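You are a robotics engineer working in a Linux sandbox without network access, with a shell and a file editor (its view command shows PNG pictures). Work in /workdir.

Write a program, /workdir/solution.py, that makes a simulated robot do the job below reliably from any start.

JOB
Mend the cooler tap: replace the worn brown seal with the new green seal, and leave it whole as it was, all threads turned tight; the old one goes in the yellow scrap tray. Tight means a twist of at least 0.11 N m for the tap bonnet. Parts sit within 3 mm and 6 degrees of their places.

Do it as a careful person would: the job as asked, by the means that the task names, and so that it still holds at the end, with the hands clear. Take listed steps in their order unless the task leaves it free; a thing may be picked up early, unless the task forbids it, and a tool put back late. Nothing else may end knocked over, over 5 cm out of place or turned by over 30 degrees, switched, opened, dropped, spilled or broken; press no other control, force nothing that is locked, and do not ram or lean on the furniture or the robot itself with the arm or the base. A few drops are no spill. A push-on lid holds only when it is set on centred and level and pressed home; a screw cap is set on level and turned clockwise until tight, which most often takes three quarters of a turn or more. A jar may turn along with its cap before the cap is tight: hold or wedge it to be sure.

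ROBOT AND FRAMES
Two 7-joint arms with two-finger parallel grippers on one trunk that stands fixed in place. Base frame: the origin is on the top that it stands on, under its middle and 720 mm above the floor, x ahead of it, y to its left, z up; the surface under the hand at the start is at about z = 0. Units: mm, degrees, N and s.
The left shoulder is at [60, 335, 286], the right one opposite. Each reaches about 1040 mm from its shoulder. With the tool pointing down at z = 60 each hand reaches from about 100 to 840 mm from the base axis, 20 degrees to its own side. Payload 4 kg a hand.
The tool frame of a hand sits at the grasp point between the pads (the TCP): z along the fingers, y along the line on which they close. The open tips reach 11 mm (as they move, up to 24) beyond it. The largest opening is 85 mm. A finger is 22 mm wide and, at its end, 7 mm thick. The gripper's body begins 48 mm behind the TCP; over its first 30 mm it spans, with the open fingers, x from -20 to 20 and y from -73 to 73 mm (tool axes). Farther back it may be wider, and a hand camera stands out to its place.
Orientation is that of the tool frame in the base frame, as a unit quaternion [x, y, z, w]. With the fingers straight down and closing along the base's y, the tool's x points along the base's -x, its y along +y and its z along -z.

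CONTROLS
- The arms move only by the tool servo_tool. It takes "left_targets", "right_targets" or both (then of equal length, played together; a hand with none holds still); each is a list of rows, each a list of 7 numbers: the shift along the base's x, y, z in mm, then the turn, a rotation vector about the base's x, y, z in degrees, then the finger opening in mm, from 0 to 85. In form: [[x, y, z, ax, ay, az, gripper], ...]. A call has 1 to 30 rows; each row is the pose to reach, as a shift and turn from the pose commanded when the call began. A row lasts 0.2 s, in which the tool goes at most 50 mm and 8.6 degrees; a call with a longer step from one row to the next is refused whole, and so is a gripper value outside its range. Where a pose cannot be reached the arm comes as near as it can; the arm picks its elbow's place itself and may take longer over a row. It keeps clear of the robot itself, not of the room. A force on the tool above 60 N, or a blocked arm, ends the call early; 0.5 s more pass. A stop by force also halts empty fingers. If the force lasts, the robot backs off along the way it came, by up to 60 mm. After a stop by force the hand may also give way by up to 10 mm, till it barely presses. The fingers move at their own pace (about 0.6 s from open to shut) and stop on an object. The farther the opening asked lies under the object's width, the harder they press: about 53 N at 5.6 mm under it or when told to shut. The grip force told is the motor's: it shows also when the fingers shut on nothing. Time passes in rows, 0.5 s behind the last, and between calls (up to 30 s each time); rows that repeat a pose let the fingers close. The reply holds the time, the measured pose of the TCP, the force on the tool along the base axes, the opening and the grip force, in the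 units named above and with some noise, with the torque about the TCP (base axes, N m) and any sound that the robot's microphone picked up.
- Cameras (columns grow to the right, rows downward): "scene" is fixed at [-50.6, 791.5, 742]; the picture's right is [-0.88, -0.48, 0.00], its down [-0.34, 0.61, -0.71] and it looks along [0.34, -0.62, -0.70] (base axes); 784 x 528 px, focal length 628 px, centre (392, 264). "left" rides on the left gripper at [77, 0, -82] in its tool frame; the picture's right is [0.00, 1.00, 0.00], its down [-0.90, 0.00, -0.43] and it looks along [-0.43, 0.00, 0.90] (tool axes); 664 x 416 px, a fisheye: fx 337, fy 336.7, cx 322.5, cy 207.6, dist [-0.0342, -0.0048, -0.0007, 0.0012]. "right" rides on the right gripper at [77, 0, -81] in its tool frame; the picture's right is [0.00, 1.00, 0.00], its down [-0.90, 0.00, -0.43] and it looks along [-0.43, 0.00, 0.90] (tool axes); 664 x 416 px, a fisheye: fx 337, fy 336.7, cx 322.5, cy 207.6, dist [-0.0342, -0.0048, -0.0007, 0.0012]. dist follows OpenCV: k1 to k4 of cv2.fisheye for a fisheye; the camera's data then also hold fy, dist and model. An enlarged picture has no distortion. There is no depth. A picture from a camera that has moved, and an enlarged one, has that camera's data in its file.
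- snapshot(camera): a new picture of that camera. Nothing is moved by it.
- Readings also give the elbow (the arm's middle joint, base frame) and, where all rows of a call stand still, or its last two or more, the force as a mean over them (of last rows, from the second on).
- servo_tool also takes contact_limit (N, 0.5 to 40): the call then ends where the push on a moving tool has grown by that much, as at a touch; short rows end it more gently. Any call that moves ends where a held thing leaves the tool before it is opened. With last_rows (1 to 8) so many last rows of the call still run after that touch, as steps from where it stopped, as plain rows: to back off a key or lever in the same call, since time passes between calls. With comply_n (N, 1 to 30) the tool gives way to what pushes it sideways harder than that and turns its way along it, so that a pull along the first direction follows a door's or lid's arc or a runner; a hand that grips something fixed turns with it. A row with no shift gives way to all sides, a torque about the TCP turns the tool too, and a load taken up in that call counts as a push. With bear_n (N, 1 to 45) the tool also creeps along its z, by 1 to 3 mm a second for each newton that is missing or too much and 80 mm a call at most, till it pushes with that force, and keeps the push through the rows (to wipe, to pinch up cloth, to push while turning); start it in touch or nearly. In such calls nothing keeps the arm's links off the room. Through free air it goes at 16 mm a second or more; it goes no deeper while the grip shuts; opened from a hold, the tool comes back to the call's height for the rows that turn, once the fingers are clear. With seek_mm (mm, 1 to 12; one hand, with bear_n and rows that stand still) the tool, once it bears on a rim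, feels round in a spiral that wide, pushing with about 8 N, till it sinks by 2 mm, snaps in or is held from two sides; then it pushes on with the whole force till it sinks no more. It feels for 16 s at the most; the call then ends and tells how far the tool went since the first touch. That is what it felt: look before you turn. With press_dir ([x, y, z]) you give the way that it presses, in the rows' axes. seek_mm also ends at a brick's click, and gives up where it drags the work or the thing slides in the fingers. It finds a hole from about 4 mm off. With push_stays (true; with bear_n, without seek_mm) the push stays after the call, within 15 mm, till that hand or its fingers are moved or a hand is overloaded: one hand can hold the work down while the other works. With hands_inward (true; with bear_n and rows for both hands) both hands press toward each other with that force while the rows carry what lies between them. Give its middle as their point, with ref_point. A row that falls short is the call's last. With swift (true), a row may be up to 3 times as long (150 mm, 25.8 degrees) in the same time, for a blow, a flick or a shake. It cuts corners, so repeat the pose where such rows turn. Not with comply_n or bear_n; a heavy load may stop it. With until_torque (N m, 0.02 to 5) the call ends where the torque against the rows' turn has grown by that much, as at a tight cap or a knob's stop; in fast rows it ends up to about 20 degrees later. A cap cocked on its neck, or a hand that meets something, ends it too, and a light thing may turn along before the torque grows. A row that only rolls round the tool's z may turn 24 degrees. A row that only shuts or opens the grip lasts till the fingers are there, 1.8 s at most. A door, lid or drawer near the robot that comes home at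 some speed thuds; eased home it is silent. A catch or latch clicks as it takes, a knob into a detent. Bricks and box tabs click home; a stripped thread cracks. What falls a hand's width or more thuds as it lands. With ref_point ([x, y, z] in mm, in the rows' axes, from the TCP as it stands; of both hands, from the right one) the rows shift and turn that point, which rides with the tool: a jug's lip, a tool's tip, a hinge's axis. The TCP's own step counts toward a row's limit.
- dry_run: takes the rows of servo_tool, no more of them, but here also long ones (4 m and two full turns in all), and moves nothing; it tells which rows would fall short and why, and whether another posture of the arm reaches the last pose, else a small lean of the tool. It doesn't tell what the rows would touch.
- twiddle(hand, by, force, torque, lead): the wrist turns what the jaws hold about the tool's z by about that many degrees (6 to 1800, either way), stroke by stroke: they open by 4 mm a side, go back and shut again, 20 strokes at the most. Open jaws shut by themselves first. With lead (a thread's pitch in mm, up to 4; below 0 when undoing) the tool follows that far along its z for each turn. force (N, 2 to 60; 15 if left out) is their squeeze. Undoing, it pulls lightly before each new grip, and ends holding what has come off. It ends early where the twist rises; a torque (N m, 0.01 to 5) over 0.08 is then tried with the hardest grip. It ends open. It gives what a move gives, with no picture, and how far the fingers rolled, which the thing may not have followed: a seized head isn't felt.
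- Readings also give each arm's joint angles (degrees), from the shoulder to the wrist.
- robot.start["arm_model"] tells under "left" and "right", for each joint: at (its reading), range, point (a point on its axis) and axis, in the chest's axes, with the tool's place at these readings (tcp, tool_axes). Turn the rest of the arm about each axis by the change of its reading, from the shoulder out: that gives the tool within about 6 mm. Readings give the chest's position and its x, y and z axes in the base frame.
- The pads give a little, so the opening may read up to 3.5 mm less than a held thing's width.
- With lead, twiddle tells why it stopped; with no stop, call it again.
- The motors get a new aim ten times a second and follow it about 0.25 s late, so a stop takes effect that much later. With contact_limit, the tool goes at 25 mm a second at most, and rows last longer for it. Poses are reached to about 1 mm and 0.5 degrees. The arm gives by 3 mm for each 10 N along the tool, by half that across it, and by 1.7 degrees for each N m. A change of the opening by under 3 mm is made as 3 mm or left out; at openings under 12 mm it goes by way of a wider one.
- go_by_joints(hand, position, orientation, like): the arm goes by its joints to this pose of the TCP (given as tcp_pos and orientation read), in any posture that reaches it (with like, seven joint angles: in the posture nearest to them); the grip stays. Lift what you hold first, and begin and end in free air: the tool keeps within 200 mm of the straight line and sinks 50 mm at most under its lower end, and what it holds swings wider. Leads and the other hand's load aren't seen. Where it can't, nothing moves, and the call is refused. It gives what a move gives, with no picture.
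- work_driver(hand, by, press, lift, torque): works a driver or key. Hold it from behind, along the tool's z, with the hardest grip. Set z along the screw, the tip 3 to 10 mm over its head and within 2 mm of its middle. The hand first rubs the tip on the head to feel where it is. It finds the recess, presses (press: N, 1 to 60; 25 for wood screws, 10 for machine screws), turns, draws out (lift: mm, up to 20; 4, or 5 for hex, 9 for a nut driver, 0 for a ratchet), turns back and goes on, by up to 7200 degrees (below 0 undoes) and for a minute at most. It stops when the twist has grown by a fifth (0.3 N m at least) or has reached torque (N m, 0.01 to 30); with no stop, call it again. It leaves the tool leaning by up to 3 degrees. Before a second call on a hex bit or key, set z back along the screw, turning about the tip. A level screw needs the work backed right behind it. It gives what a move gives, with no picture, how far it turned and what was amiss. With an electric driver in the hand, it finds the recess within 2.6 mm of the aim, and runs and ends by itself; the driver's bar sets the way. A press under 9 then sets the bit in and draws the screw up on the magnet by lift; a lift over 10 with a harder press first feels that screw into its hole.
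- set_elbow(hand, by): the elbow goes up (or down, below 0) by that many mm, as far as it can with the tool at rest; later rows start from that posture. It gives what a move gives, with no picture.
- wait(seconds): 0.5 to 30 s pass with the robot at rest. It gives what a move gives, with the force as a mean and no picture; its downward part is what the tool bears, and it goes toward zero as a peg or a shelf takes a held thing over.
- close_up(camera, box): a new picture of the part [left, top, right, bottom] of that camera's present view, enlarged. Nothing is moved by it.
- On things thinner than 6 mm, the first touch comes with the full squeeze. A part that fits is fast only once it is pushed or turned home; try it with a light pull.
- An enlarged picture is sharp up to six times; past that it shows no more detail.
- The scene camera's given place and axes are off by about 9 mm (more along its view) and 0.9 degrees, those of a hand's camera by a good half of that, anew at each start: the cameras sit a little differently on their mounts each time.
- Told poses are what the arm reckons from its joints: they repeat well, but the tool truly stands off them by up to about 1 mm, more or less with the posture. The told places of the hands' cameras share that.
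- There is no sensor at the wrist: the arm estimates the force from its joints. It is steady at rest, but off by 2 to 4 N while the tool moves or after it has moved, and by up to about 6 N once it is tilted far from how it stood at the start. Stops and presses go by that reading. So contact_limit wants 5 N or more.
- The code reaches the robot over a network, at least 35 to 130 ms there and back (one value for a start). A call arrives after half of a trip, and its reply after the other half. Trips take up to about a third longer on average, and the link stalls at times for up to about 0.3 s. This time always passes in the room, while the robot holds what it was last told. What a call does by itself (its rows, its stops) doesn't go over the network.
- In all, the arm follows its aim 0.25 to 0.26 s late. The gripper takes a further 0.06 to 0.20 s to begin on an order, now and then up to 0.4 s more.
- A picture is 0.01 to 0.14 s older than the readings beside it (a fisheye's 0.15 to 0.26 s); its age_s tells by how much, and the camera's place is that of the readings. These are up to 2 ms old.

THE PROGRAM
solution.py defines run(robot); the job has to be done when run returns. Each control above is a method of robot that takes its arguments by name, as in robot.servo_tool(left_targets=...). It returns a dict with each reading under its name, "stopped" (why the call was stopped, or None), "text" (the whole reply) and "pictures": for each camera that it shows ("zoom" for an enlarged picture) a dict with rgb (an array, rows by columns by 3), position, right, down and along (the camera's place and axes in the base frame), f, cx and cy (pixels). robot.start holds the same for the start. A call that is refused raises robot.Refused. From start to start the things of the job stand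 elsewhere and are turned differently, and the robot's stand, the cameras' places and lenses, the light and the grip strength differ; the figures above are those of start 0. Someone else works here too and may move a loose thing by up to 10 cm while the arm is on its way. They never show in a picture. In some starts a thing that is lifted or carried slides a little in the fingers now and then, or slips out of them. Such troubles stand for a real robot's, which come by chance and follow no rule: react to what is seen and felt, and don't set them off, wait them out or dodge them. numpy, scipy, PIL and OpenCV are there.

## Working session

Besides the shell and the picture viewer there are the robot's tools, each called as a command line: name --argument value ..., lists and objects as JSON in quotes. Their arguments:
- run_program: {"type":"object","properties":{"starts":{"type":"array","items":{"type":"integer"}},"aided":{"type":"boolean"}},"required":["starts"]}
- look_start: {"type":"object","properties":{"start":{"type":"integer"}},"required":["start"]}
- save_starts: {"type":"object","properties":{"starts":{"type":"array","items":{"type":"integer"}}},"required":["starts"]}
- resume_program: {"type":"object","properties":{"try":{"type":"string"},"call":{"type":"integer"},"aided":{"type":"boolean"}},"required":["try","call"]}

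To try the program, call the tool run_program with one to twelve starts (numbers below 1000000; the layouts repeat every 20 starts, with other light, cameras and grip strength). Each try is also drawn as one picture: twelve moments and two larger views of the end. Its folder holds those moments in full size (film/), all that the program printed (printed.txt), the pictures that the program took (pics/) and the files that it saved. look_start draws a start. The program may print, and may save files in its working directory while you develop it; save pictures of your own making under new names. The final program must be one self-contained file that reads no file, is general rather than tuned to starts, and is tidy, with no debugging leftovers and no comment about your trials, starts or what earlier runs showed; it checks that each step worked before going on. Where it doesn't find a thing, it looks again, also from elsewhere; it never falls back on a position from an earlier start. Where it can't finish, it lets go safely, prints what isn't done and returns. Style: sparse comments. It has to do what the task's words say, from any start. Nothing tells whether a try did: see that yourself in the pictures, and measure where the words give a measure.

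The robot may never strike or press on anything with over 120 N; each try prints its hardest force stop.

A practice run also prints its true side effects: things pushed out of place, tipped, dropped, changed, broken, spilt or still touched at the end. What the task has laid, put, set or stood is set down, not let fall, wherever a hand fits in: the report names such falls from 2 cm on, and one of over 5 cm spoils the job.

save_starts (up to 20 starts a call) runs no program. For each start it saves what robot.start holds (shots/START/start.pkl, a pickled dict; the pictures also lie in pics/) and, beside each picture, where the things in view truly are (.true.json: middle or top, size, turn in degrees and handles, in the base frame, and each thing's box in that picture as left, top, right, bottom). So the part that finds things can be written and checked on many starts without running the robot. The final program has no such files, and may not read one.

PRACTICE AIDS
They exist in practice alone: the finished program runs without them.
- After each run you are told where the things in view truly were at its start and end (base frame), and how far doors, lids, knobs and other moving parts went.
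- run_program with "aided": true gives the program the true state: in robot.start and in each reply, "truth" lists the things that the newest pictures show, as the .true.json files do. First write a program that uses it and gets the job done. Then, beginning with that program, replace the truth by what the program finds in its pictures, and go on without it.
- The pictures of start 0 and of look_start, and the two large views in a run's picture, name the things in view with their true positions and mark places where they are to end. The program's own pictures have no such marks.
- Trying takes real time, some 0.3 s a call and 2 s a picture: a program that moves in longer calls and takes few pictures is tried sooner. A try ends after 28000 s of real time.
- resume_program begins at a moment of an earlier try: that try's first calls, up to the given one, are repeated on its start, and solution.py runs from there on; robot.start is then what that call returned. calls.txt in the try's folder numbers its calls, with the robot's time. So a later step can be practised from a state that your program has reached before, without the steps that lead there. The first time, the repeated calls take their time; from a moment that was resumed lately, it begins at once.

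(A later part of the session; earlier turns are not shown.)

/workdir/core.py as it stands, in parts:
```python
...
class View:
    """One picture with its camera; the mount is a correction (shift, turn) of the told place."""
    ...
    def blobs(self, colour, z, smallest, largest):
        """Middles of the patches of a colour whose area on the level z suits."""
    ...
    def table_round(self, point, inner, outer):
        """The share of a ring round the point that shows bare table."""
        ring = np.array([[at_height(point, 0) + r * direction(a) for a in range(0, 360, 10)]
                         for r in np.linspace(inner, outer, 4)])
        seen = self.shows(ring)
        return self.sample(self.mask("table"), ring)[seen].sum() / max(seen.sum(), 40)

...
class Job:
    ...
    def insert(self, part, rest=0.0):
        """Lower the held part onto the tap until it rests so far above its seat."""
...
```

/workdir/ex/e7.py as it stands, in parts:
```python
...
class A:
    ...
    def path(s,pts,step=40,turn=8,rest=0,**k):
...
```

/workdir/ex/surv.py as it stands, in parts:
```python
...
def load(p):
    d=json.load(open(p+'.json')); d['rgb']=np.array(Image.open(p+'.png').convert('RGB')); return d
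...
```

run_program --starts '[236,237,238,239,240,241,242,243,244,245,247,250]'

```text
start 236: the program ran to its end; ended at 526 s after 327 calls; force stops 0; side effects: none; picture: runs/036_start236/film.png
truly, at the start (base frame, mm): new green seal middle [360.0, -188.0, 31.0], turned -52.0 degrees; tap bonnet middle [350.0, -62.0, 69.0], turned 0.0 degrees; blue tap paddle middle [350.0, -83.0, 97.0], turned 0.0 degrees; yellow scrap tray inside top [570.0, -42.0, 4.0], turned 0.0 degrees; cooler tap leaflet middle [473.0, 248.0, 133.0], turned -21.0 degrees; yellow scrap tray middle [570.0, -42.0, 13.0], turned 0.0 degrees
truly, at the end (base frame, mm): new green seal middle [350.0, -62.0, 71.0], turned -39.0 degrees; tap bonnet middle [350.0, -62.0, 69.0], turned 89.0 degrees; blue tap paddle middle [350.0, -83.0, 97.0], turned 0.0 degrees; worn brown seal middle [571.0, -42.0, 35.0], turned -14.0 degrees; yellow scrap tray inside top [570.0, -42.0, 4.0], turned 0.0 degrees
done: find the tap
done: find the tray and the new seal
done: pull the paddle
done: unscrew the bonnet
done: take the spring out
done: scrap the worn seal
done: put the new seal in
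done: put the spring in
the bonnet withstands 0.41 N m
done: screw the bonnet tight
done: press the paddle on

start 237: the program ran to its end; ended at 663 s after 404 calls; force stops 0; side effects: none; picture: runs/036_start237/film.png
truly, at the start (base frame, mm): new green seal middle [203.0, 181.0, 31.0], turned 122.0 degrees; tap bonnet middle [188.0, 0.0, 69.0], turned -90.0 degrees; blue tap paddle middle [167.0, 0.0, 97.0], turned -90.0 degrees; yellow scrap tray inside top [208.0, -220.0, 4.0], turned -90.0 degrees; cooler tap leaflet middle [470.0, -118.0, 133.0], turned -110.0 degrees; yellow scrap tray middle [208.0, -220.0, 13.0], turned -90.0 degrees
truly, at the end (base frame, mm): new green seal middle [188.0, 0.0, 71.0], turned 121.0 degrees; tap bonnet middle [188.0, 0.0, 69.0], turned -59.0 degrees; blue tap paddle middle [167.0, 0.0, 97.0], turned -91.0 degrees; worn brown seal middle [210.0, -220.0, 35.0], turned 167.0 degrees; yellow scrap tray inside top [208.0, -220.0, 4.0], turned -90.0 degrees; cooler tap leaflet middle [470.0, -118.0, 133.0], turned -110.0 degrees
done: find the tap
done: find the tray and the new seal
done: pull the paddle
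done: unscrew the bonnet
done: take the spring out
done: scrap the worn seal
done: put the new seal in
done: put the spring in
the fingers missed the bonnet; trying again
the bonnet withstands 0.54 N m
done: screw the bonnet tight
done: press the paddle on

start 238: the program ran to its end; ended at 527 s after 330 calls; force stops 0; side effects: none; picture: runs/036_start238/film.png
truly, at the start (base frame, mm): new green seal middle [223.0, -22.0, 31.0], turned -98.0 degrees; tap bonnet middle [350.0, -62.0, 69.0], turned 0.0 degrees; blue tap paddle middle [350.0, -83.0, 97.0], turned 0.0 degrees; yellow scrap tray inside top [570.0, -42.0, 4.0], turned 0.0 degrees; cooler tap leaflet middle [415.0, 197.0, 133.0], turned 15.0 degrees; yellow scrap tray middle [570.0, -42.0, 13.0], turned 0.0 degrees
truly, at the end (base frame, mm): new green seal middle [350.0, -62.0, 71.0], turned -112.0 degrees; tap bonnet middle [350.0, -62.0, 69.0], turned 107.0 degrees; blue tap paddle middle [350.0, -83.0, 97.0], turned -1.0 degrees; worn brown seal middle [572.0, -41.0, 35.0], turned -15.0 degrees; yellow scrap tray inside top [570.0, -42.0, 4.0], turned 0.0 degrees
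done: find the tap
done: find the tray and the new seal
done: pull the paddle
done: unscrew the bonnet
done: take the spring out
done: scrap the worn seal
done: put the new seal in
done: put the spring in
the bonnet withstands 0.34 N m
done: screw the bonnet tight
done: press the paddle on

start 239: the program ran to its end; ended at 693 s after 432 calls; force stops 0; side effects: none; picture: runs/036_start239/film.png
truly, at the start (base frame, mm): new green seal middle [343.0, 461.0, 31.0], turned -41.0 degrees; tap bonnet middle [288.0, 300.0, 69.0], turned -90.0 degrees; blue tap paddle middle [267.0, 300.0, 97.0], turned -90.0 degrees; yellow scrap tray inside top [308.0, 80.0, 4.0], turned -90.0 degrees; cooler tap leaflet middle [596.0, 259.0, 133.0], turned -92.0 degrees; yellow scrap tray middle [308.0, 80.0, 13.0], turned -90.0 degrees; thing middle [479.0, -221.0, 43.0], turned 180.0 degrees; thing middle [655.0, -219.0, 44.0], turned 180.0 degrees
truly, at the end (base frame, mm): new green seal middle [288.0, 300.0, 71.0], turned -87.0 degrees; tap spring middle [289.0, 300.0, 70.0], turned -81.0 degrees; tap bonnet middle [288.0, 300.0, 69.0], turned -30.0 degrees; blue tap paddle middle [267.0, 300.0, 97.0], turned -90.0 degrees; worn brown seal middle [307.0, 81.0, 35.0], turned -104.0 degrees; yellow scrap tray inside top [308.0, 80.0, 4.0], turned -90.0 degrees; yellow scrap tray middle [308.0, 80.0, 13.0], turned -90.0 degrees
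done: find the tap
done: find the tray and the new seal
done: pull the paddle
done: unscrew the bonnet
done: take the spring out
done: scrap the worn seal
done: put the new seal in
done: put the spring in
the bonnet withstands 0.75 N m
done: screw the bonnet tight
done: press the paddle on

start 240: the program ran to its end; ended at 688 s after 403 calls; force stops 0; side effects: none; picture: runs/036_start240/film.png
truly, at the start (base frame, mm): new green seal middle [195.0, 512.0, 31.0], turned -97.0 degrees; tap bonnet middle [238.0, 300.0, 69.0], turned -90.0 degrees; blue tap paddle middle [217.0, 300.0, 97.0], turned -90.0 degrees; yellow scrap tray inside top [258.0, 80.0, 4.0], turned -90.0 degrees; cooler tap leaflet middle [434.0, 402.0, 133.0], turned -84.0 degrees; yellow scrap tray middle [258.0, 80.0, 13.0], turned -90.0 degrees; thing middle [429.0, -221.0, 43.0], turned 180.0 degrees; thing middle [605.0, -219.0, 44.0], turned 180.0 degrees
truly, at the end (base frame, mm): new green seal middle [238.0, 300.0, 71.0], turned 142.0 degrees; tap spring middle [239.0, 300.0, 70.0], turned -81.0 degrees; tap bonnet middle [238.0, 300.0, 69.0], turned 9.0 degrees; blue tap paddle middle [217.0, 300.0, 97.0], turned -92.0 degrees; worn brown seal middle [258.0, 81.0, 35.0], turned -105.0 degrees; yellow scrap tray inside top [258.0, 80.0, 4.0], turned -90.0 degrees; yellow scrap tray middle [258.0, 80.0, 13.0], turned -90.0 degrees
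done: find the tap
done: find the tray and the new seal
done: pull the paddle
done: unscrew the bonnet
done: take the spring out
done: scrap the worn seal
done: put the new seal in
done: put the spring in
the bonnet withstands 0.95 N m
done: screw the bonnet tight
done: press the paddle on

start 241: the program ran to its end; ended at 618 s after 371 calls; force stops 0; side effects: none; picture: runs/036_start241/film.png
truly, at the start (base frame, mm): new green seal middle [199.0, 183.0, 31.0], turned 133.0 degrees; tap bonnet middle [188.0, 0.0, 69.0], turned -90.0 degrees; blue tap paddle middle [167.0, 0.0, 97.0], turned -90.0 degrees; yellow scrap tray inside top [208.0, -220.0, 4.0], turned -90.0 degrees; cooler tap leaflet middle [532.0, -87.0, 133.0], turned -89.0 degrees; yellow scrap tray middle [208.0, -220.0, 13.0], turned -90.0 degrees; thing middle [378.0, 521.0, 42.0], turned 180.0 degrees; thing middle [379.0, -521.0, 43.0], turned 180.0 degrees
truly, at the end (base frame, mm): tap bonnet middle [188.0, 0.0, 69.0], turned -17.0 degrees; blue tap paddle middle [167.0, -1.0, 97.0], turned -89.0 degrees; worn brown seal middle [209.0, -220.0, 35.0], turned -91.0 degrees; yellow scrap tray inside top [208.0, -220.0, 4.0], turned -90.0 degrees; cooler tap leaflet middle [532.0, -87.0, 133.0], turned -89.0 degrees
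done: find the tap
done: find the tray and the new seal
done: pull the paddle
done: unscrew the bonnet
done: take the spring out
done: scrap the worn seal
done: put the new seal in
done: put the spring in
the bonnet withstands 0.67 N m
done: screw the bonnet tight
done: press the paddle on

start 242: the program ran to its end; ended at 515 s after 316 calls; force stops 0; side effects: none; picture: runs/036_start242/film.png
truly, at the start (base frame, mm): new green seal middle [444.0, -33.0, 31.0], turned -104.0 degrees; tap bonnet middle [350.0, -62.0, 69.0], turned 0.0 degrees; blue tap paddle middle [350.0, -83.0, 97.0], turned 0.0 degrees; yellow scrap tray inside top [570.0, -42.0, 4.0], turned 0.0 degrees; cooler tap leaflet middle [401.0, 229.0, 133.0], turned 16.0 degrees; yellow scrap tray middle [570.0, -42.0, 13.0], turned 0.0 degrees
truly, at the end (base frame, mm): new green seal middle [351.0, -62.0, 71.0], turned -104.0 degrees; tap bonnet middle [350.0, -62.0, 69.0], turned 107.0 degrees; blue tap paddle middle [350.0, -83.0, 97.0], turned -1.0 degrees; worn brown seal middle [571.0, -40.0, 35.0], turned -6.0 degrees; yellow scrap tray inside top [570.0, -42.0, 4.0], turned 0.0 degrees
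done: find the tap
done: find the tray and the new seal
done: pull the paddle
done: unscrew the bonnet
done: take the spring out
done: scrap the worn seal
done: put the new seal in
done: put the spring in
the bonnet withstands 0.45 N m
done: screw the bonnet tight
done: press the paddle on

start 243: the program ran to its end; ended at 583 s after 369 calls; force stops 0; side effects: none; picture: runs/036_start243/film.png
truly, at the start (base frame, mm): new green seal middle [175.0, 21.0, 31.0], turned 116.0 degrees; tap bonnet middle [350.0, -62.0, 69.0], turned 0.0 degrees; blue tap paddle middle [350.0, -83.0, 97.0], turned 0.0 degrees; yellow scrap tray inside top [570.0, -42.0, 4.0], turned 0.0 degrees; cooler tap leaflet middle [433.0, 213.0, 133.0], turned -15.0 degrees; yellow scrap tray middle [570.0, -42.0, 13.0], turned 0.0 degrees
truly, at the end (base frame, mm): new green seal middle [350.0, -62.0, 71.0], turned 85.0 degrees; tap bonnet middle [350.0, -62.0, 69.0], turned 30.0 degrees; blue tap paddle middle [349.0, -83.0, 97.0], turned -2.0 degrees; worn brown seal middle [571.0, -42.0, 35.0], turned -15.0 degrees; yellow scrap tray inside top [570.0, -42.0, 4.0], turned 0.0 degrees
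done: find the tap
done: find the tray and the new seal
done: pull the paddle
done: unscrew the bonnet
done: take the spring out
done: scrap the worn seal
done: put the new seal in
done: put the spring in
the bonnet is not as it was; trying again
the bonnet withstands 0.53 N m
done: screw the bonnet tight
done: press the paddle on

start 244: the program ran to its end; ended at 987 s after 558 calls; force stops 0; side effects: none; picture: runs/036_start244/film.png
truly, at the start (base frame, mm): new green seal middle [162.0, 453.0, 31.0], turned 162.0 degrees; tap bonnet middle [238.0, 300.0, 69.0], turned -90.0 degrees; blue tap paddle middle [217.0, 300.0, 97.0], turned -90.0 degrees; yellow scrap tray inside top [258.0, 80.0, 4.0], turned -90.0 degrees; cooler tap leaflet middle [436.0, 397.0, 133.0], turned -94.0 degrees; yellow scrap tray middle [258.0, 80.0, 13.0], turned -90.0 degrees; thing middle [429.0, -221.0, 43.0], turned 180.0 degrees; thing middle [605.0, -219.0, 44.0], turned 180.0 degrees
truly, at the end (base frame, mm): new green seal middle [239.0, 300.0, 71.0], turned 177.0 degrees; tap bonnet middle [238.0, 300.0, 69.0], turned 11.0 degrees; blue tap paddle middle [217.0, 300.0, 97.0], turned -90.0 degrees; worn brown seal middle [258.0, 81.0, 35.0], turned -105.0 degrees; yellow scrap tray inside top [258.0, 80.0, 4.0], turned -90.0 degrees; yellow scrap tray middle [258.0, 80.0, 13.0], turned -90.0 degrees; thing middle [429.0, -221.0, 43.0], turned 180.0 degrees
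done: find the tap
done: find the tray and the new seal
done: pull the paddle
done: unscrew the bonnet
done: take the spring out
done: scrap the worn seal
a part slipped out of the fingers; trying again
done: put the new seal in
the spring is not as it was; trying again
done: put the spring in
the bonnet withstands 0.73 N m
done: screw the bonnet tight
done: press the paddle on

start 245: the program ran to its end; ended at 623 s after 378 calls; force stops 0; side effects: none; picture: runs/036_start245/film.png
truly, at the start (base frame, mm): new green seal middle [206.0, 414.0, 31.0], turned 152.0 degrees; tap bonnet middle [288.0, 300.0, 69.0], turned -90.0 degrees; blue tap paddle middle [267.0, 300.0, 97.0], turned -90.0 degrees; yellow scrap tray inside top [308.0, 80.0, 4.0], turned -90.0 degrees; cooler tap leaflet middle [526.0, 396.0, 133.0], turned -72.0 degrees; yellow scrap tray middle [308.0, 80.0, 13.0], turned -90.0 degrees; thing middle [478.0, 821.0, 42.0], turned 180.0 degrees
truly, at the end (base frame, mm): new green seal middle [288.0, 299.0, 71.0], turned -118.0 degrees; tap bonnet middle [288.0, 300.0, 69.0], turned 0.0 degrees; blue tap paddle middle [267.0, 300.0, 97.0], turned -90.0 degrees; worn brown seal middle [308.0, 80.0, 35.0], turned -105.0 degrees; yellow scrap tray inside top [308.0, 80.0, 4.0], turned -90.0 degrees; yellow scrap tray middle [308.0, 80.0, 13.0], turned -90.0 degrees
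done: find the tap
done: find the tray and the new seal
done: pull the paddle
done: unscrew the bonnet
done: take the spring out
done: scrap the worn seal
done: put the new seal in
done: put the spring in
the bonnet withstands 0.59 N m
done: screw the bonnet tight
done: press the paddle on

start 247: the program ran to its end; ended at 662 s after 409 calls; force stops 0; side effects: none; picture: runs/036_start247/film.png
truly, at the start (base frame, mm): new green seal middle [391.0, -167.0, 31.0], turned -125.0 degrees; tap bonnet middle [238.0, -350.0, 69.0], turned -90.0 degrees; blue tap paddle middle [217.0, -350.0, 97.0], turned -90.0 degrees; yellow scrap tray inside top [258.0, -570.0, 4.0], turned -90.0 degrees; thing middle [606.0, 172.0, 43.0], turned -180.0 degrees; yellow scrap tray middle [258.0, -570.0, 13.0], turned -90.0 degrees; thing middle [428.0, 171.0, 42.0], turned 180.0 degrees; cooler tap leaflet middle [529.0, -280.0, 133.0], turned -91.0 degrees; thing middle [429.0, -871.0, 43.0], turned 180.0 degrees; thing middle [605.0, -869.0, 44.0], turned -180.0 degrees
truly, at the end (base frame, mm): tap bonnet middle [238.0, -350.0, 69.0], turned -9.0 degrees; blue tap paddle middle [217.0, -349.0, 97.0], turned -92.0 degrees; worn brown seal middle [258.0, -570.0, 35.0], turned -136.0 degrees; yellow scrap tray inside top [258.0, -570.0, 4.0], turned -90.0 degrees; thing middle [428.0, 171.0, 42.0], turned 180.0 degrees
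done: find the tap
done: find the tray and the new seal
done: pull the paddle
done: unscrew the bonnet
done: take the spring out
done: scrap the worn seal
done: put the new seal in
done: put the spring in
the bonnet withstands 0.45 N m
done: screw the bonnet tight
done: press the paddle on

start 250: the program ran to its end; ended at 523 s after 312 calls; force stops 0; side effects: none; picture: runs/036_start250/film.png
truly, at the start (base frame, mm): new green seal middle [225.0, 11.0, 31.0], turned 110.0 degrees; tap bonnet middle [288.0, -200.0, 69.0], turned -90.0 degrees; blue tap paddle middle [267.0, -200.0, 97.0], turned -90.0 degrees; yellow scrap tray inside top [183.0, -132.0, 4.0], turned 67.0 degrees; cooler tap leaflet middle [509.0, -128.0, 133.0], turned -73.0 degrees; thing middle [479.0, -721.0, 43.0], turned 180.0 degrees; thing middle [655.0, -719.0, 44.0], turned 180.0 degrees
truly, at the end (base frame, mm): tap bonnet middle [288.0, -200.0, 69.0], turned -68.0 degrees; blue tap paddle middle [267.0, -200.0, 97.0], turned -90.0 degrees; worn brown seal middle [183.0, -132.0, 35.0], turned -104.0 degrees; yellow scrap tray inside top [183.0, -132.0, 4.0], turned 67.0 degrees; cooler tap leaflet middle [509.0, -128.0, 133.0], turned -73.0 degrees
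done: find the tap
done: find the tray and the new seal
done: pull the paddle
done: unscrew the bonnet
the place for the spring is not free; trying again
done: take the spring out
done: scrap the worn seal
done: put the new seal in
done: put the spring in
the bonnet withstands 0.31 N m
done: screw the bonnet tight
done: press the paddle on
```

```bash
cd /workdir && cmp solution.py final_036.py && echo same; ls runs | grep 036; ls runs/036_start244/film
```

```text
same
036_start236
036_start237
036_start238
036_start239
036_start240
036_start241
036_start242
036_start243
036_start244
036_start245
036_start247
036_start250
00_0s.png
01_48s.png
02_73s.png
03_114s.png
04_162s.png
05_205s.png
06_288s.png
07_381s.png
08_561s.png
09_770s.png
10_861s.png
11_987s.png
```

View /workdir/runs/036_start244/film.png

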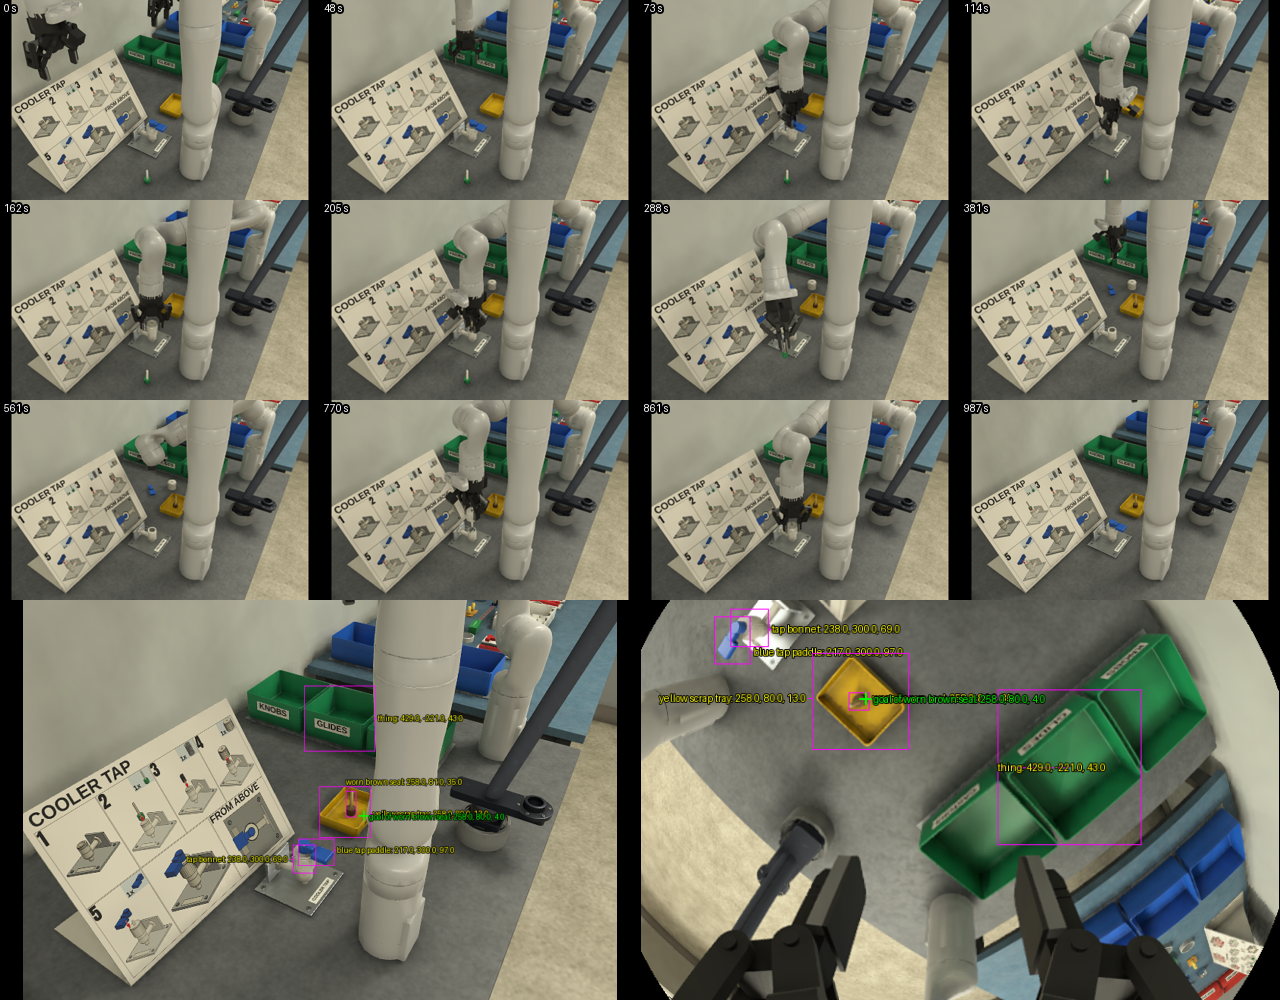

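run_program --starts '[246,248,249,251,252,253,254,255,256,257,267,270]'

```text
start 246: the program ran to its end; ended at 782 s after 493 calls; force stops 0; side effects: none; picture: runs/037_start246/film.png
truly, at the start (base frame, mm): new green seal middle [406.0, 329.0, 31.0], turned 110.0 degrees; tap bonnet middle [288.0, 300.0, 69.0], turned -90.0 degrees; blue tap paddle middle [267.0, 300.0, 97.0], turned -90.0 degrees; yellow scrap tray inside top [308.0, 80.0, 4.0], turned -90.0 degrees; yellow scrap tray middle [308.0, 80.0, 13.0], turned -90.0 degrees; cooler tap leaflet middle [567.0, 337.0, 133.0], turned -93.0 degrees; thing middle [479.0, -221.0, 43.0], turned 180.0 degrees
truly, at the end (base frame, mm): new green seal middle [288.0, 300.0, 71.0], turned 61.0 degrees; tap bonnet middle [288.0, 300.0, 69.0], turned -42.0 degrees; blue tap paddle middle [267.0, 300.0, 97.0], turned -90.0 degrees; worn brown seal middle [307.0, 79.0, 35.0], turned -101.0 degrees; yellow scrap tray inside top [308.0, 79.0, 4.0], turned -90.0 degrees; yellow scrap tray middle [308.0, 79.0, 13.0], turned -90.0 degrees
done: find the tap
done: find the tray and the new seal
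done: pull the paddle
done: unscrew the bonnet
a part slipped out of the fingers; trying again
done: take the spring out
done: scrap the worn seal
done: put the new seal in
done: put the spring in
the bonnet withstands 0.28 N m
done: screw the bonnet tight
done: press the paddle on

start 248: the program ran to its end; ended at 609 s after 365 calls; force stops 0; side effects: none; picture: runs/037_start248/film.png
truly, at the start (base frame, mm): new green seal middle [99.0, 215.0, 31.0], turned 94.0 degrees; tap bonnet middle [288.0, 300.0, 69.0], turned -90.0 degrees; blue tap paddle middle [267.0, 300.0, 97.0], turned -90.0 degrees; yellow scrap tray inside top [308.0, 80.0, 4.0], turned -90.0 degrees; cooler tap leaflet middle [577.0, 367.0, 133.0], turned -106.0 degrees; yellow scrap tray middle [308.0, 80.0, 13.0], turned -90.0 degrees; thing middle [479.0, -221.0, 43.0], turned 180.0 degrees
truly, at the end (base frame, mm): new green seal middle [288.0, 300.0, 71.0], turned 168.0 degrees; tap bonnet middle [288.0, 300.0, 69.0], turned -1.0 degrees; blue tap paddle middle [267.0, 300.0, 97.0], turned -89.0 degrees; worn brown seal middle [307.0, 81.0, 35.0], turned -103.0 degrees; yellow scrap tray inside top [308.0, 80.0, 4.0], turned -90.0 degrees; yellow scrap tray middle [308.0, 80.0, 13.0], turned -90.0 degrees
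done: find the tap
done: find the tray and the new seal
done: pull the paddle
done: unscrew the bonnet
done: take the spring out
done: scrap the worn seal
done: put the new seal in
done: put the spring in
the bonnet withstands 0.53 N m
done: screw the bonnet tight
done: press the paddle on

start 249: the program ran to its end; ended at 645 s after 390 calls; force stops 0; side effects: none; picture: runs/037_start249/film.png
truly, at the start (base frame, mm): new green seal middle [196.0, 195.0, 31.0], turned -30.0 degrees; tap bonnet middle [188.0, 0.0, 69.0], turned -90.0 degrees; blue tap paddle middle [167.0, 0.0, 97.0], turned -90.0 degrees; yellow scrap tray inside top [208.0, -220.0, 4.0], turned -90.0 degrees; cooler tap leaflet middle [526.0, -112.0, 133.0], turned -93.0 degrees; thing middle [379.0, -521.0, 43.0], turned 180.0 degrees; thing middle [555.0, -519.0, 44.0], turned 180.0 degrees; yellow scrap tray middle [208.0, -220.0, 13.0], turned -90.0 degrees
truly, at the end (base frame, mm): new green seal middle [188.0, -1.0, 71.0], turned -30.0 degrees; tap bonnet middle [188.0, 0.0, 69.0], turned 16.0 degrees; blue tap paddle middle [167.0, 0.0, 97.0], turned -90.0 degrees; worn brown seal middle [207.0, -218.0, 35.0], turned -134.0 degrees; yellow scrap tray inside top [208.0, -220.0, 4.0], turned -90.0 degrees; cooler tap leaflet middle [526.0, -112.0, 133.0], turned -93.0 degrees
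done: find the tap
done: find the tray and the new seal
done: pull the paddle
done: unscrew the bonnet
done: take the spring out
done: scrap the worn seal
done: put the new seal in
done: put the spring in
the bonnet withstands 0.35 N m
done: screw the bonnet tight
done: press the paddle on

start 251: the program ran to its end; ended at 539 s after 331 calls; force stops 0; side effects: none; picture: runs/037_start251/film.png
truly, at the start (base frame, mm): new green seal middle [165.0, -83.0, 31.0], turned 141.0 degrees; tap bonnet middle [350.0, -62.0, 69.0], turned 0.0 degrees; blue tap paddle middle [350.0, -83.0, 97.0], turned 0.0 degrees; yellow scrap tray inside top [570.0, -42.0, 4.0], turned 0.0 degrees; cooler tap leaflet middle [337.0, 202.0, 133.0], turned 2.0 degrees; yellow scrap tray middle [570.0, -42.0, 13.0], turned 0.0 degrees
truly, at the end (base frame, mm): new green seal middle [350.0, -63.0, 71.0], turned 111.0 degrees; tap bonnet middle [350.0, -62.0, 69.0], turned 89.0 degrees; blue tap paddle middle [350.0, -83.0, 97.0], turned 0.0 degrees; worn brown seal middle [571.0, -41.0, 35.0], turned -15.0 degrees; yellow scrap tray inside top [570.0, -42.0, 4.0], turned 0.0 degrees
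done: find the tap
done: find the tray and the new seal
done: pull the paddle
done: unscrew the bonnet
done: take the spring out
done: scrap the worn seal
done: put the new seal in
done: put the spring in
the bonnet withstands 0.36 N m
done: screw the bonnet tight
done: press the paddle on

start 252: the program ran to its end; ended at 519 s after 326 calls; force stops 0; side effects: none; picture: runs/037_start252/film.png
truly, at the start (base frame, mm): new green seal middle [358.0, -167.0, 31.0], turned -79.0 degrees; tap bonnet middle [350.0, -62.0, 69.0], turned 0.0 degrees; blue tap paddle middle [350.0, -83.0, 97.0], turned 0.0 degrees; yellow scrap tray inside top [570.0, -42.0, 4.0], turned 0.0 degrees; cooler tap leaflet middle [450.0, 174.0, 133.0], turned 11.0 degrees; yellow scrap tray middle [570.0, -42.0, 13.0], turned 0.0 degrees
truly, at the end (base frame, mm): new green seal middle [350.0, -62.0, 71.0], turned -63.0 degrees; tap bonnet middle [350.0, -62.0, 69.0], turned 91.0 degrees; blue tap paddle middle [350.0, -83.0, 97.0], turned -1.0 degrees; worn brown seal middle [571.0, -41.0, 35.0], turned -16.0 degrees; yellow scrap tray inside top [570.0, -42.0, 4.0], turned 0.0 degrees
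done: find the tap
done: find the tray and the new seal
done: pull the paddle
done: unscrew the bonnet
done: take the spring out
done: scrap the worn seal
done: put the new seal in
done: put the spring in
the bonnet withstands 0.39 N m
done: screw the bonnet tight
done: press the paddle on

start 253: the program ran to its end; ended at 547 s after 341 calls; force stops 0; side effects: none; picture: runs/037_start253/film.png
truly, at the start (base frame, mm): new green seal middle [234.0, -54.0, 31.0], turned 153.0 degrees; tap bonnet middle [350.0, -62.0, 69.0], turned 0.0 degrees; blue tap paddle middle [350.0, -83.0, 97.0], turned 0.0 degrees; yellow scrap tray inside top [570.0, -42.0, 4.0], turned 0.0 degrees; cooler tap leaflet middle [467.0, 236.0, 133.0], turned -18.0 degrees; yellow scrap tray middle [570.0, -42.0, 13.0], turned 0.0 degrees
truly, at the end (base frame, mm): new green seal middle [350.0, -62.0, 71.0], turned 139.0 degrees; tap bonnet middle [350.0, -62.0, 69.0], turned 106.0 degrees; blue tap paddle middle [350.0, -83.0, 97.0], turned 0.0 degrees; worn brown seal middle [571.0, -42.0, 35.0], turned -14.0 degrees; yellow scrap tray inside top [570.0, -42.0, 4.0], turned 0.0 degrees
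done: find the tap
done: find the tray and the new seal
done: pull the paddle
done: unscrew the bonnet
done: take the spring out
done: scrap the worn seal
done: put the new seal in
done: put the spring in
the bonnet withstands 0.67 N m
done: screw the bonnet tight
done: press the paddle on

start 254: the program ran to its end; ended at 608 s after 365 calls; force stops 0; side effects: none; picture: runs/037_start254/film.png
truly, at the start (base frame, mm): new green seal middle [119.0, 276.0, 31.0], turned -124.0 degrees; tap bonnet middle [238.0, 300.0, 69.0], turned -90.0 degrees; blue tap paddle middle [217.0, 300.0, 97.0], turned -90.0 degrees; yellow scrap tray inside top [258.0, 80.0, 4.0], turned -90.0 degrees; cooler tap leaflet middle [498.0, 284.0, 133.0], turned -108.0 degrees; yellow scrap tray middle [258.0, 80.0, 13.0], turned -90.0 degrees; thing middle [429.0, -221.0, 43.0], turned 180.0 degrees; thing middle [428.0, 821.0, 42.0], turned 180.0 degrees; thing middle [605.0, -219.0, 44.0], turned 180.0 degrees
truly, at the end (base frame, mm): new green seal middle [238.0, 300.0, 71.0], turned -159.0 degrees; tap bonnet middle [238.0, 300.0, 69.0], turned -35.0 degrees; blue tap paddle middle [217.0, 299.0, 97.0], turned -89.0 degrees; worn brown seal middle [258.0, 80.0, 35.0], turned -107.0 degrees; yellow scrap tray inside top [258.0, 80.0, 4.0], turned -90.0 degrees; yellow scrap tray middle [258.0, 80.0, 13.0], turned -90.0 degrees
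done: find the tap
done: find the tray and the new seal
done: pull the paddle
done: unscrew the bonnet
done: take the spring out
done: scrap the worn seal
done: put the new seal in
done: put the spring in
the bonnet withstands 0.96 N m
done: screw the bonnet tight
done: press the paddle on

start 255: the program ran to its end; ended at 566 s after 326 calls; force stops 0; side effects: none; picture: runs/037_start255/film.png
truly, at the start (base frame, mm): new green seal middle [172.0, 206.0, 31.0], turned 148.0 degrees; tap bonnet middle [288.0, 300.0, 69.0], turned -90.0 degrees; blue tap paddle middle [267.0, 300.0, 97.0], turned -90.0 degrees; yellow scrap tray inside top [308.0, 80.0, 4.0], turned -90.0 degrees; yellow scrap tray middle [308.0, 80.0, 13.0], turned -90.0 degrees; cooler tap leaflet middle [534.0, 385.0, 133.0], turned -77.0 degrees; thing middle [479.0, -221.0, 43.0], turned 180.0 degrees
truly, at the end (base frame, mm): new green seal middle [288.0, 300.0, 71.0], turned -152.0 degrees; tap bonnet middle [288.0, 300.0, 69.0], turned 1.0 degrees; blue tap paddle middle [267.0, 299.0, 97.0], turned -88.0 degrees; worn brown seal middle [307.0, 80.0, 35.0], turned -104.0 degrees; yellow scrap tray inside top [308.0, 80.0, 4.0], turned -90.0 degrees; yellow scrap tray middle [308.0, 80.0, 13.0], turned -90.0 degrees
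done: find the tap
done: find the tray and the new seal
done: pull the paddle
done: unscrew the bonnet
done: take the spring out
done: scrap the worn seal
done: put the new seal in
done: put the spring in
the bonnet withstands 1.11 N m
done: screw the bonnet tight
done: press the paddle on

start 256: the program ran to its end; ended at 546 s after 317 calls; force stops 0; side effects: none; picture: runs/037_start256/film.png
truly, at the start (base frame, mm): new green seal middle [360.0, -188.0, 31.0], turned -52.0 degrees; tap bonnet middle [350.0, -62.0, 69.0], turned 0.0 degrees; blue tap paddle middle [350.0, -83.0, 97.0], turned 0.0 degrees; yellow scrap tray inside top [570.0, -42.0, 4.0], turned 0.0 degrees; cooler tap leaflet middle [473.0, 248.0, 133.0], turned -21.0 degrees; yellow scrap tray middle [570.0, -42.0, 13.0], turned 0.0 degrees
truly, at the end (base frame, mm): new green seal middle [349.0, -62.0, 71.0], turned -11.0 degrees; tap bonnet middle [350.0, -62.0, 69.0], turned 89.0 degrees; blue tap paddle middle [350.0, -83.0, 97.0], turned 0.0 degrees; worn brown seal middle [571.0, -40.0, 35.0], turned -15.0 degrees; yellow scrap tray inside top [570.0, -42.0, 4.0], turned 0.0 degrees
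done: find the tap
done: find the tray and the new seal
done: pull the paddle
done: unscrew the bonnet
done: take the spring out
done: scrap the worn seal
done: put the new seal in
done: put the spring in
the bonnet withstands 0.82 N m
done: screw the bonnet tight
done: press the paddle on

start 257: the program ran to its end; ended at 620 s after 375 calls; force stops 0; side effects: none; picture: runs/037_start257/film.png
truly, at the start (base frame, mm): new green seal middle [203.0, 181.0, 31.0], turned 121.0 degrees; tap bonnet middle [188.0, 0.0, 69.0], turned -90.0 degrees; blue tap paddle middle [167.0, 0.0, 97.0], turned -90.0 degrees; yellow scrap tray inside top [208.0, -220.0, 4.0], turned -90.0 degrees; cooler tap leaflet middle [470.0, -119.0, 133.0], turned -110.0 degrees; thing middle [379.0, -521.0, 43.0], turned 180.0 degrees; thing middle [555.0, -519.0, 44.0], turned 180.0 degrees; yellow scrap tray middle [208.0, -220.0, 13.0], turned -90.0 degrees
truly, at the end (base frame, mm): tap bonnet middle [188.0, 0.0, 69.0], turned -31.0 degrees; blue tap paddle middle [167.0, 0.0, 97.0], turned -90.0 degrees; worn brown seal middle [206.0, -220.0, 35.0], turned -91.0 degrees; yellow scrap tray inside top [208.0, -221.0, 4.0], turned -90.0 degrees; cooler tap leaflet middle [470.0, -119.0, 133.0], turned -110.0 degrees
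done: find the tap
done: find the tray and the new seal
done: pull the paddle
done: unscrew the bonnet
done: take the spring out
done: scrap the worn seal
done: put the new seal in
done: put the spring in
the bonnet withstands 0.42 N m
done: screw the bonnet tight
done: press the paddle on

start 267: the program ran to its end; ended at 464 s after 290 calls; force stops 0; side effects: none; picture: runs/037_start267/film.png
truly, at the start (base frame, mm): new green seal middle [391.0, -167.0, 31.0], turned -125.0 degrees; tap bonnet middle [238.0, -350.0, 69.0], turned -90.0 degrees; blue tap paddle middle [217.0, -350.0, 97.0], turned -90.0 degrees; yellow scrap tray inside top [258.0, -570.0, 4.0], turned -90.0 degrees; cooler tap leaflet middle [529.0, -280.0, 133.0], turned -91.0 degrees; thing middle [606.0, 172.0, 43.0], turned -180.0 degrees; thing middle [428.0, 171.0, 42.0], turned 180.0 degrees; yellow scrap tray middle [258.0, -570.0, 13.0], turned -90.0 degrees
truly, at the end (base frame, mm): new green seal middle [391.0, -167.0, 31.0], turned -125.0 degrees; tap spring middle [321.0, -201.0, 12.0], turned -82.0 degrees; tap bonnet middle [260.0, -100.0, 17.0], turned 8.0 degrees; blue tap paddle middle [219.0, -201.0, 10.0], turned -89.0 degrees; worn brown seal middle [258.0, -569.0, 35.0], turned -166.0 degrees; yellow scrap tray inside top [258.0, -570.0, 4.0], turned -90.0 degrees; thing middle [428.0, 171.0, 42.0], turned 180.0 degrees
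done: find the tap
done: find the tray and the new seal
done: pull the paddle
done: unscrew the bonnet
done: take the spring out
done: scrap the worn seal
the new seal is not as it was; trying again
Stopped: the new seal is not to be found. Not done: put the new seal in, put the spring in, screw the bonnet tight, press the paddle on.

start 270: the program ran to its end; ended at 527 s after 323 calls; force stops 0; side effects: none; picture: runs/037_start270/film.png
truly, at the start (base frame, mm): new green seal middle [225.0, 11.0, 31.0], turned 110.0 degrees; tap bonnet middle [288.0, -200.0, 69.0], turned -90.0 degrees; blue tap paddle middle [267.0, -200.0, 97.0], turned -90.0 degrees; yellow scrap tray inside top [183.0, -132.0, 4.0], turned 67.0 degrees; cooler tap leaflet middle [509.0, -128.0, 133.0], turned -72.0 degrees; thing middle [479.0, -721.0, 43.0], turned 180.0 degrees
truly, at the end (base frame, mm): tap bonnet middle [288.0, -200.0, 69.0], turned 24.0 degrees; blue tap paddle middle [267.0, -199.0, 97.0], turned -93.0 degrees; worn brown seal middle [181.0, -133.0, 35.0], turned -106.0 degrees; yellow scrap tray inside top [183.0, -132.0, 4.0], turned 67.0 degrees; cooler tap leaflet middle [509.0, -128.0, 133.0], turned -72.0 degrees
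done: find the tap
done: find the tray and the new seal
done: pull the paddle
done: unscrew the bonnet
done: take the spring out
done: scrap the worn seal
done: put the new seal in
done: put the spring in
the bonnet withstands 0.32 N m
done: screw the bonnet tight
done: press the paddle on
```

```bash
cd /workdir; d=runs/037_start267; ls $d/pics/*.png | xargs -n1 basename | tr '\n' ' '; cat mont.py; sed -n 195,290p $d/calls.txt | cut -c1-60 | paste - - - 
```

```text
000_left.png 000_right.png 000_scene.png 003_scene.png 012_left.png 017_left.png 021_left.png 026_left.png 032_left.png 037_left.png 042_left.png 043_zoom.png 051_left.png 052_zoom.png 067_left.png 080_left.png 081_zoom.png 128_left.png 141_left.png 142_zoom.png 156_left.png 166_left.png 167_zoom.png 179_left.png 184_left.png 192_left.png 204_right.png 208_right.png 212_right.png 216_right.png 221_right.png 225_right.png 229_right.png 230_zoom.png 234_right.png 235_zoom.png 246_right.png 256_right.png 257_zoom.png 262_right.png 263_zoom.png 268_right.png 272_right.png 276_right.png 281_right.png 282_zoom.png 283_zoom.png 287_right.png 288_zoom.png 292_right.png 293_zoom.png 299_right.png 300_zoom.png 304_right.png 308_right.png 319_left.png 320_zoom.png 325_left.png import sys
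from PIL import Image, ImageDraw
out,cols,w=sys.argv[1],int(sys.argv[2]),int(sys.argv[3]); fs=sys.argv[4:]
ims=[Image.open(f).convert('RGB') for f in fs]
ims=[i.resize((w,int(i.height*w/i.width)),Image.LANCZOS) for i in ims]
h=max(i.height for i in ims)
W=Image.new('RGB',(w*cols,h*((len(ims)+cols-1)//cols)))
for k,i in enumerate(ims):
    ImageDraw.Draw(i).text((3,3),'/'.join(fs[k].split('/')[-3:]),fill=(255,0,0))
    W.paste(i,((k%cols)*w,(k//cols)*h))
W.save(out)
195 320.0 s dry_run	196 325.4 s servo_tool	197 326.2 s servo_tool
198 326.4 s snapshot	199 326.5 s close_up	200 332.0 s servo_tool
201 332.8 s servo_tool	202 332.9 s snapshot	203 333.1 s close_up
204 336.0 s servo_tool	205 337.2 s servo_tool	206 338.4 s servo_tool
207 341.2 s servo_tool	208 342.4 s servo_tool	209 344.8 s servo_tool
210 345.2 s dry_run	211 349.8 s servo_tool	212 350.6 s servo_tool
213 350.9 s snapshot	214 352.6 s dry_run	215 354.2 s servo_tool
216 355.7 s servo_tool	217 358.9 s servo_tool	218 359.9 s servo_tool
219 361.9 s servo_tool	220 362.1 s dry_run	221 363.5 s servo_tool
222 364.3 s servo_tool	223 364.4 s snapshot	224 366.2 s close_up
225 369.4 s dry_run	226 375.5 s servo_tool	227 376.3 s servo_tool
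228 376.4 s snapshot	229 376.5 s close_up	230 378.5 s servo_tool
231 378.7 s dry_run	232 380.7 s servo_tool	233 381.5 s servo_tool
234 381.6 s snapshot	235 381.8 s dry_run	236 383.6 s servo_tool
237 384.4 s servo_tool	238 384.5 s snapshot	239 384.8 s dry_run
240 387.6 s servo_tool	241 388.4 s servo_tool	242 388.5 s snapshot
243 390.2 s dry_run	244 392.0 s servo_tool	245 392.8 s servo_tool
246 392.9 s snapshot	247 397.4 s close_up	248 398.2 s close_up
249 398.9 s dry_run	250 401.2 s servo_tool	251 402.0 s servo_tool
252 402.1 s snapshot	253 402.2 s close_up	254 402.4 s dry_run
255 405.6 s servo_tool	256 406.4 s servo_tool	257 406.5 s snapshot
258 406.7 s close_up	259 406.8 s dry_run	260 410.1 s servo_tool
261 411.7 s set_elbow	262 412.5 s servo_tool	263 412.6 s snapshot
264 412.8 s close_up	265 421.1 s dry_run	266 423.2 s servo_tool
267 424.0 s servo_tool	268 424.1 s snapshot	269 424.3 s dry_run
270 427.1 s servo_tool	271 428.2 s servo_tool	272 428.3 s snapshot
273 428.5 s dry_run	274 432.7 s servo_tool	275 434.2 s go_by_joints
276 437.2 s go_by_joints	277 440.1 s go_by_joints	278 441.6 s go_by_joints
279 441.9 s dry_run	280 447.4 s servo_tool	281 448.2 s servo_tool
282 448.3 s snapshot	283 454.6 s close_up	284 456.0 s dry_run
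285 457.8 s servo_tool	286 458.7 s servo_tool	287 458.8 s snapshot
288 460.0 s servo_tool	289 460.3 s dry_run	290 464.4 s servo_tool
```

View /workdir/runs/037_start267/film.png

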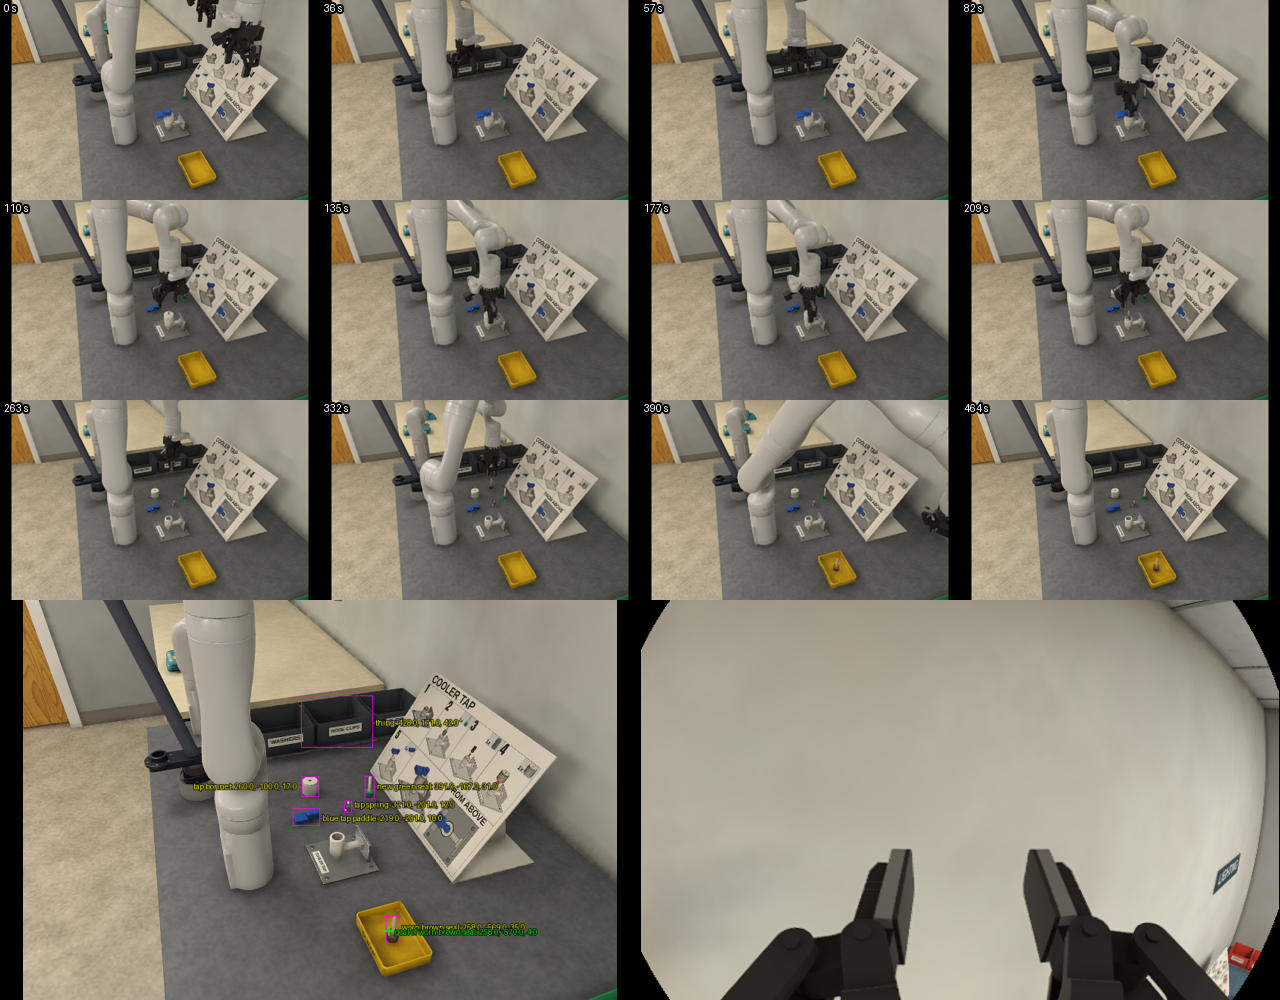

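```bash
cd /workdir && d=runs/037_start267/pics; python3 mont.py m0.png 4 480 $d/000_scene.png $d/003_scene.png $d/042_left.png $d/256_right.png $d/257_zoom.png $d/262_right.png $d/263_zoom.png $d/268_right.png $d/272_right.png $d/281_right.png $d/287_right.png $d/319_left.png; for n in 256_right 262_right 268_right 272_right 276_right 281_right 287_right 292_right 299_right 304_right 308_right 319_left 325_left; do python3 -c "import json;print('$n',json.load(open('$d/$n.json'))['position'])"; done
cat > ex/t10.py <<'E'
import sys,json,glob,time; sys.path.insert(0,'/workdir')
from core import *
from PIL import Image
np.set_printoptions(suppress=True,precision=1,linewidth=200)
d='runs/037_start267/pics/'
for n in ('000_scene','003_scene','012_left','042_left'):
    j=json.load(open(d+f'{n}.json')); j['rgb']=np.array(Image.open(d+f'{n}.png').convert('RGB'))
    v=View(j)
    print(n,[(p,round(v.table_round(p,30,50),2)) for p in v.blobs("green",10,120,1200)])
E
python3 ex/t10.py
```

```text
256_right [323.2, -608.4, 271.6]
262_right [523.2, -655.5, 210.7]
268_right [561.1, -700.7, 302.8]
272_right [428.3, -712.6, 301.6]
276_right [556.1, -662.7, 309.1]
281_right [515.8, -598.5, 302.6]
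287_right [406.4, -803.7, 222.9]
292_right [350.2, -877.3, 222.4]
299_right [262.9, -842.5, 223.4]
304_right [129.8, -786.4, 302.9]
308_right [323.8, -557.3, 301.6]
319_left [411.5, -497.6, 274.1]
325_left [351.8, -442.2, 308.2]
000_scene [(array([ 520.2, -789.9,   10. ]), np.float64(0.98)), (array([ 382. , -197.1,   10. ]), np.float64(0.82))]
003_scene [(array([ 520.2, -789.9,   10. ]), np.float64(0.98)), (array([ 382.1, -197.1,   10. ]), np.float64(0.81))]
012_left [(array([ 397. , -171.3,   10. ]), np.float64(0.92))]
042_left [(array([ 395.1, -172.9,   10. ]), np.float64(0.97))]
```

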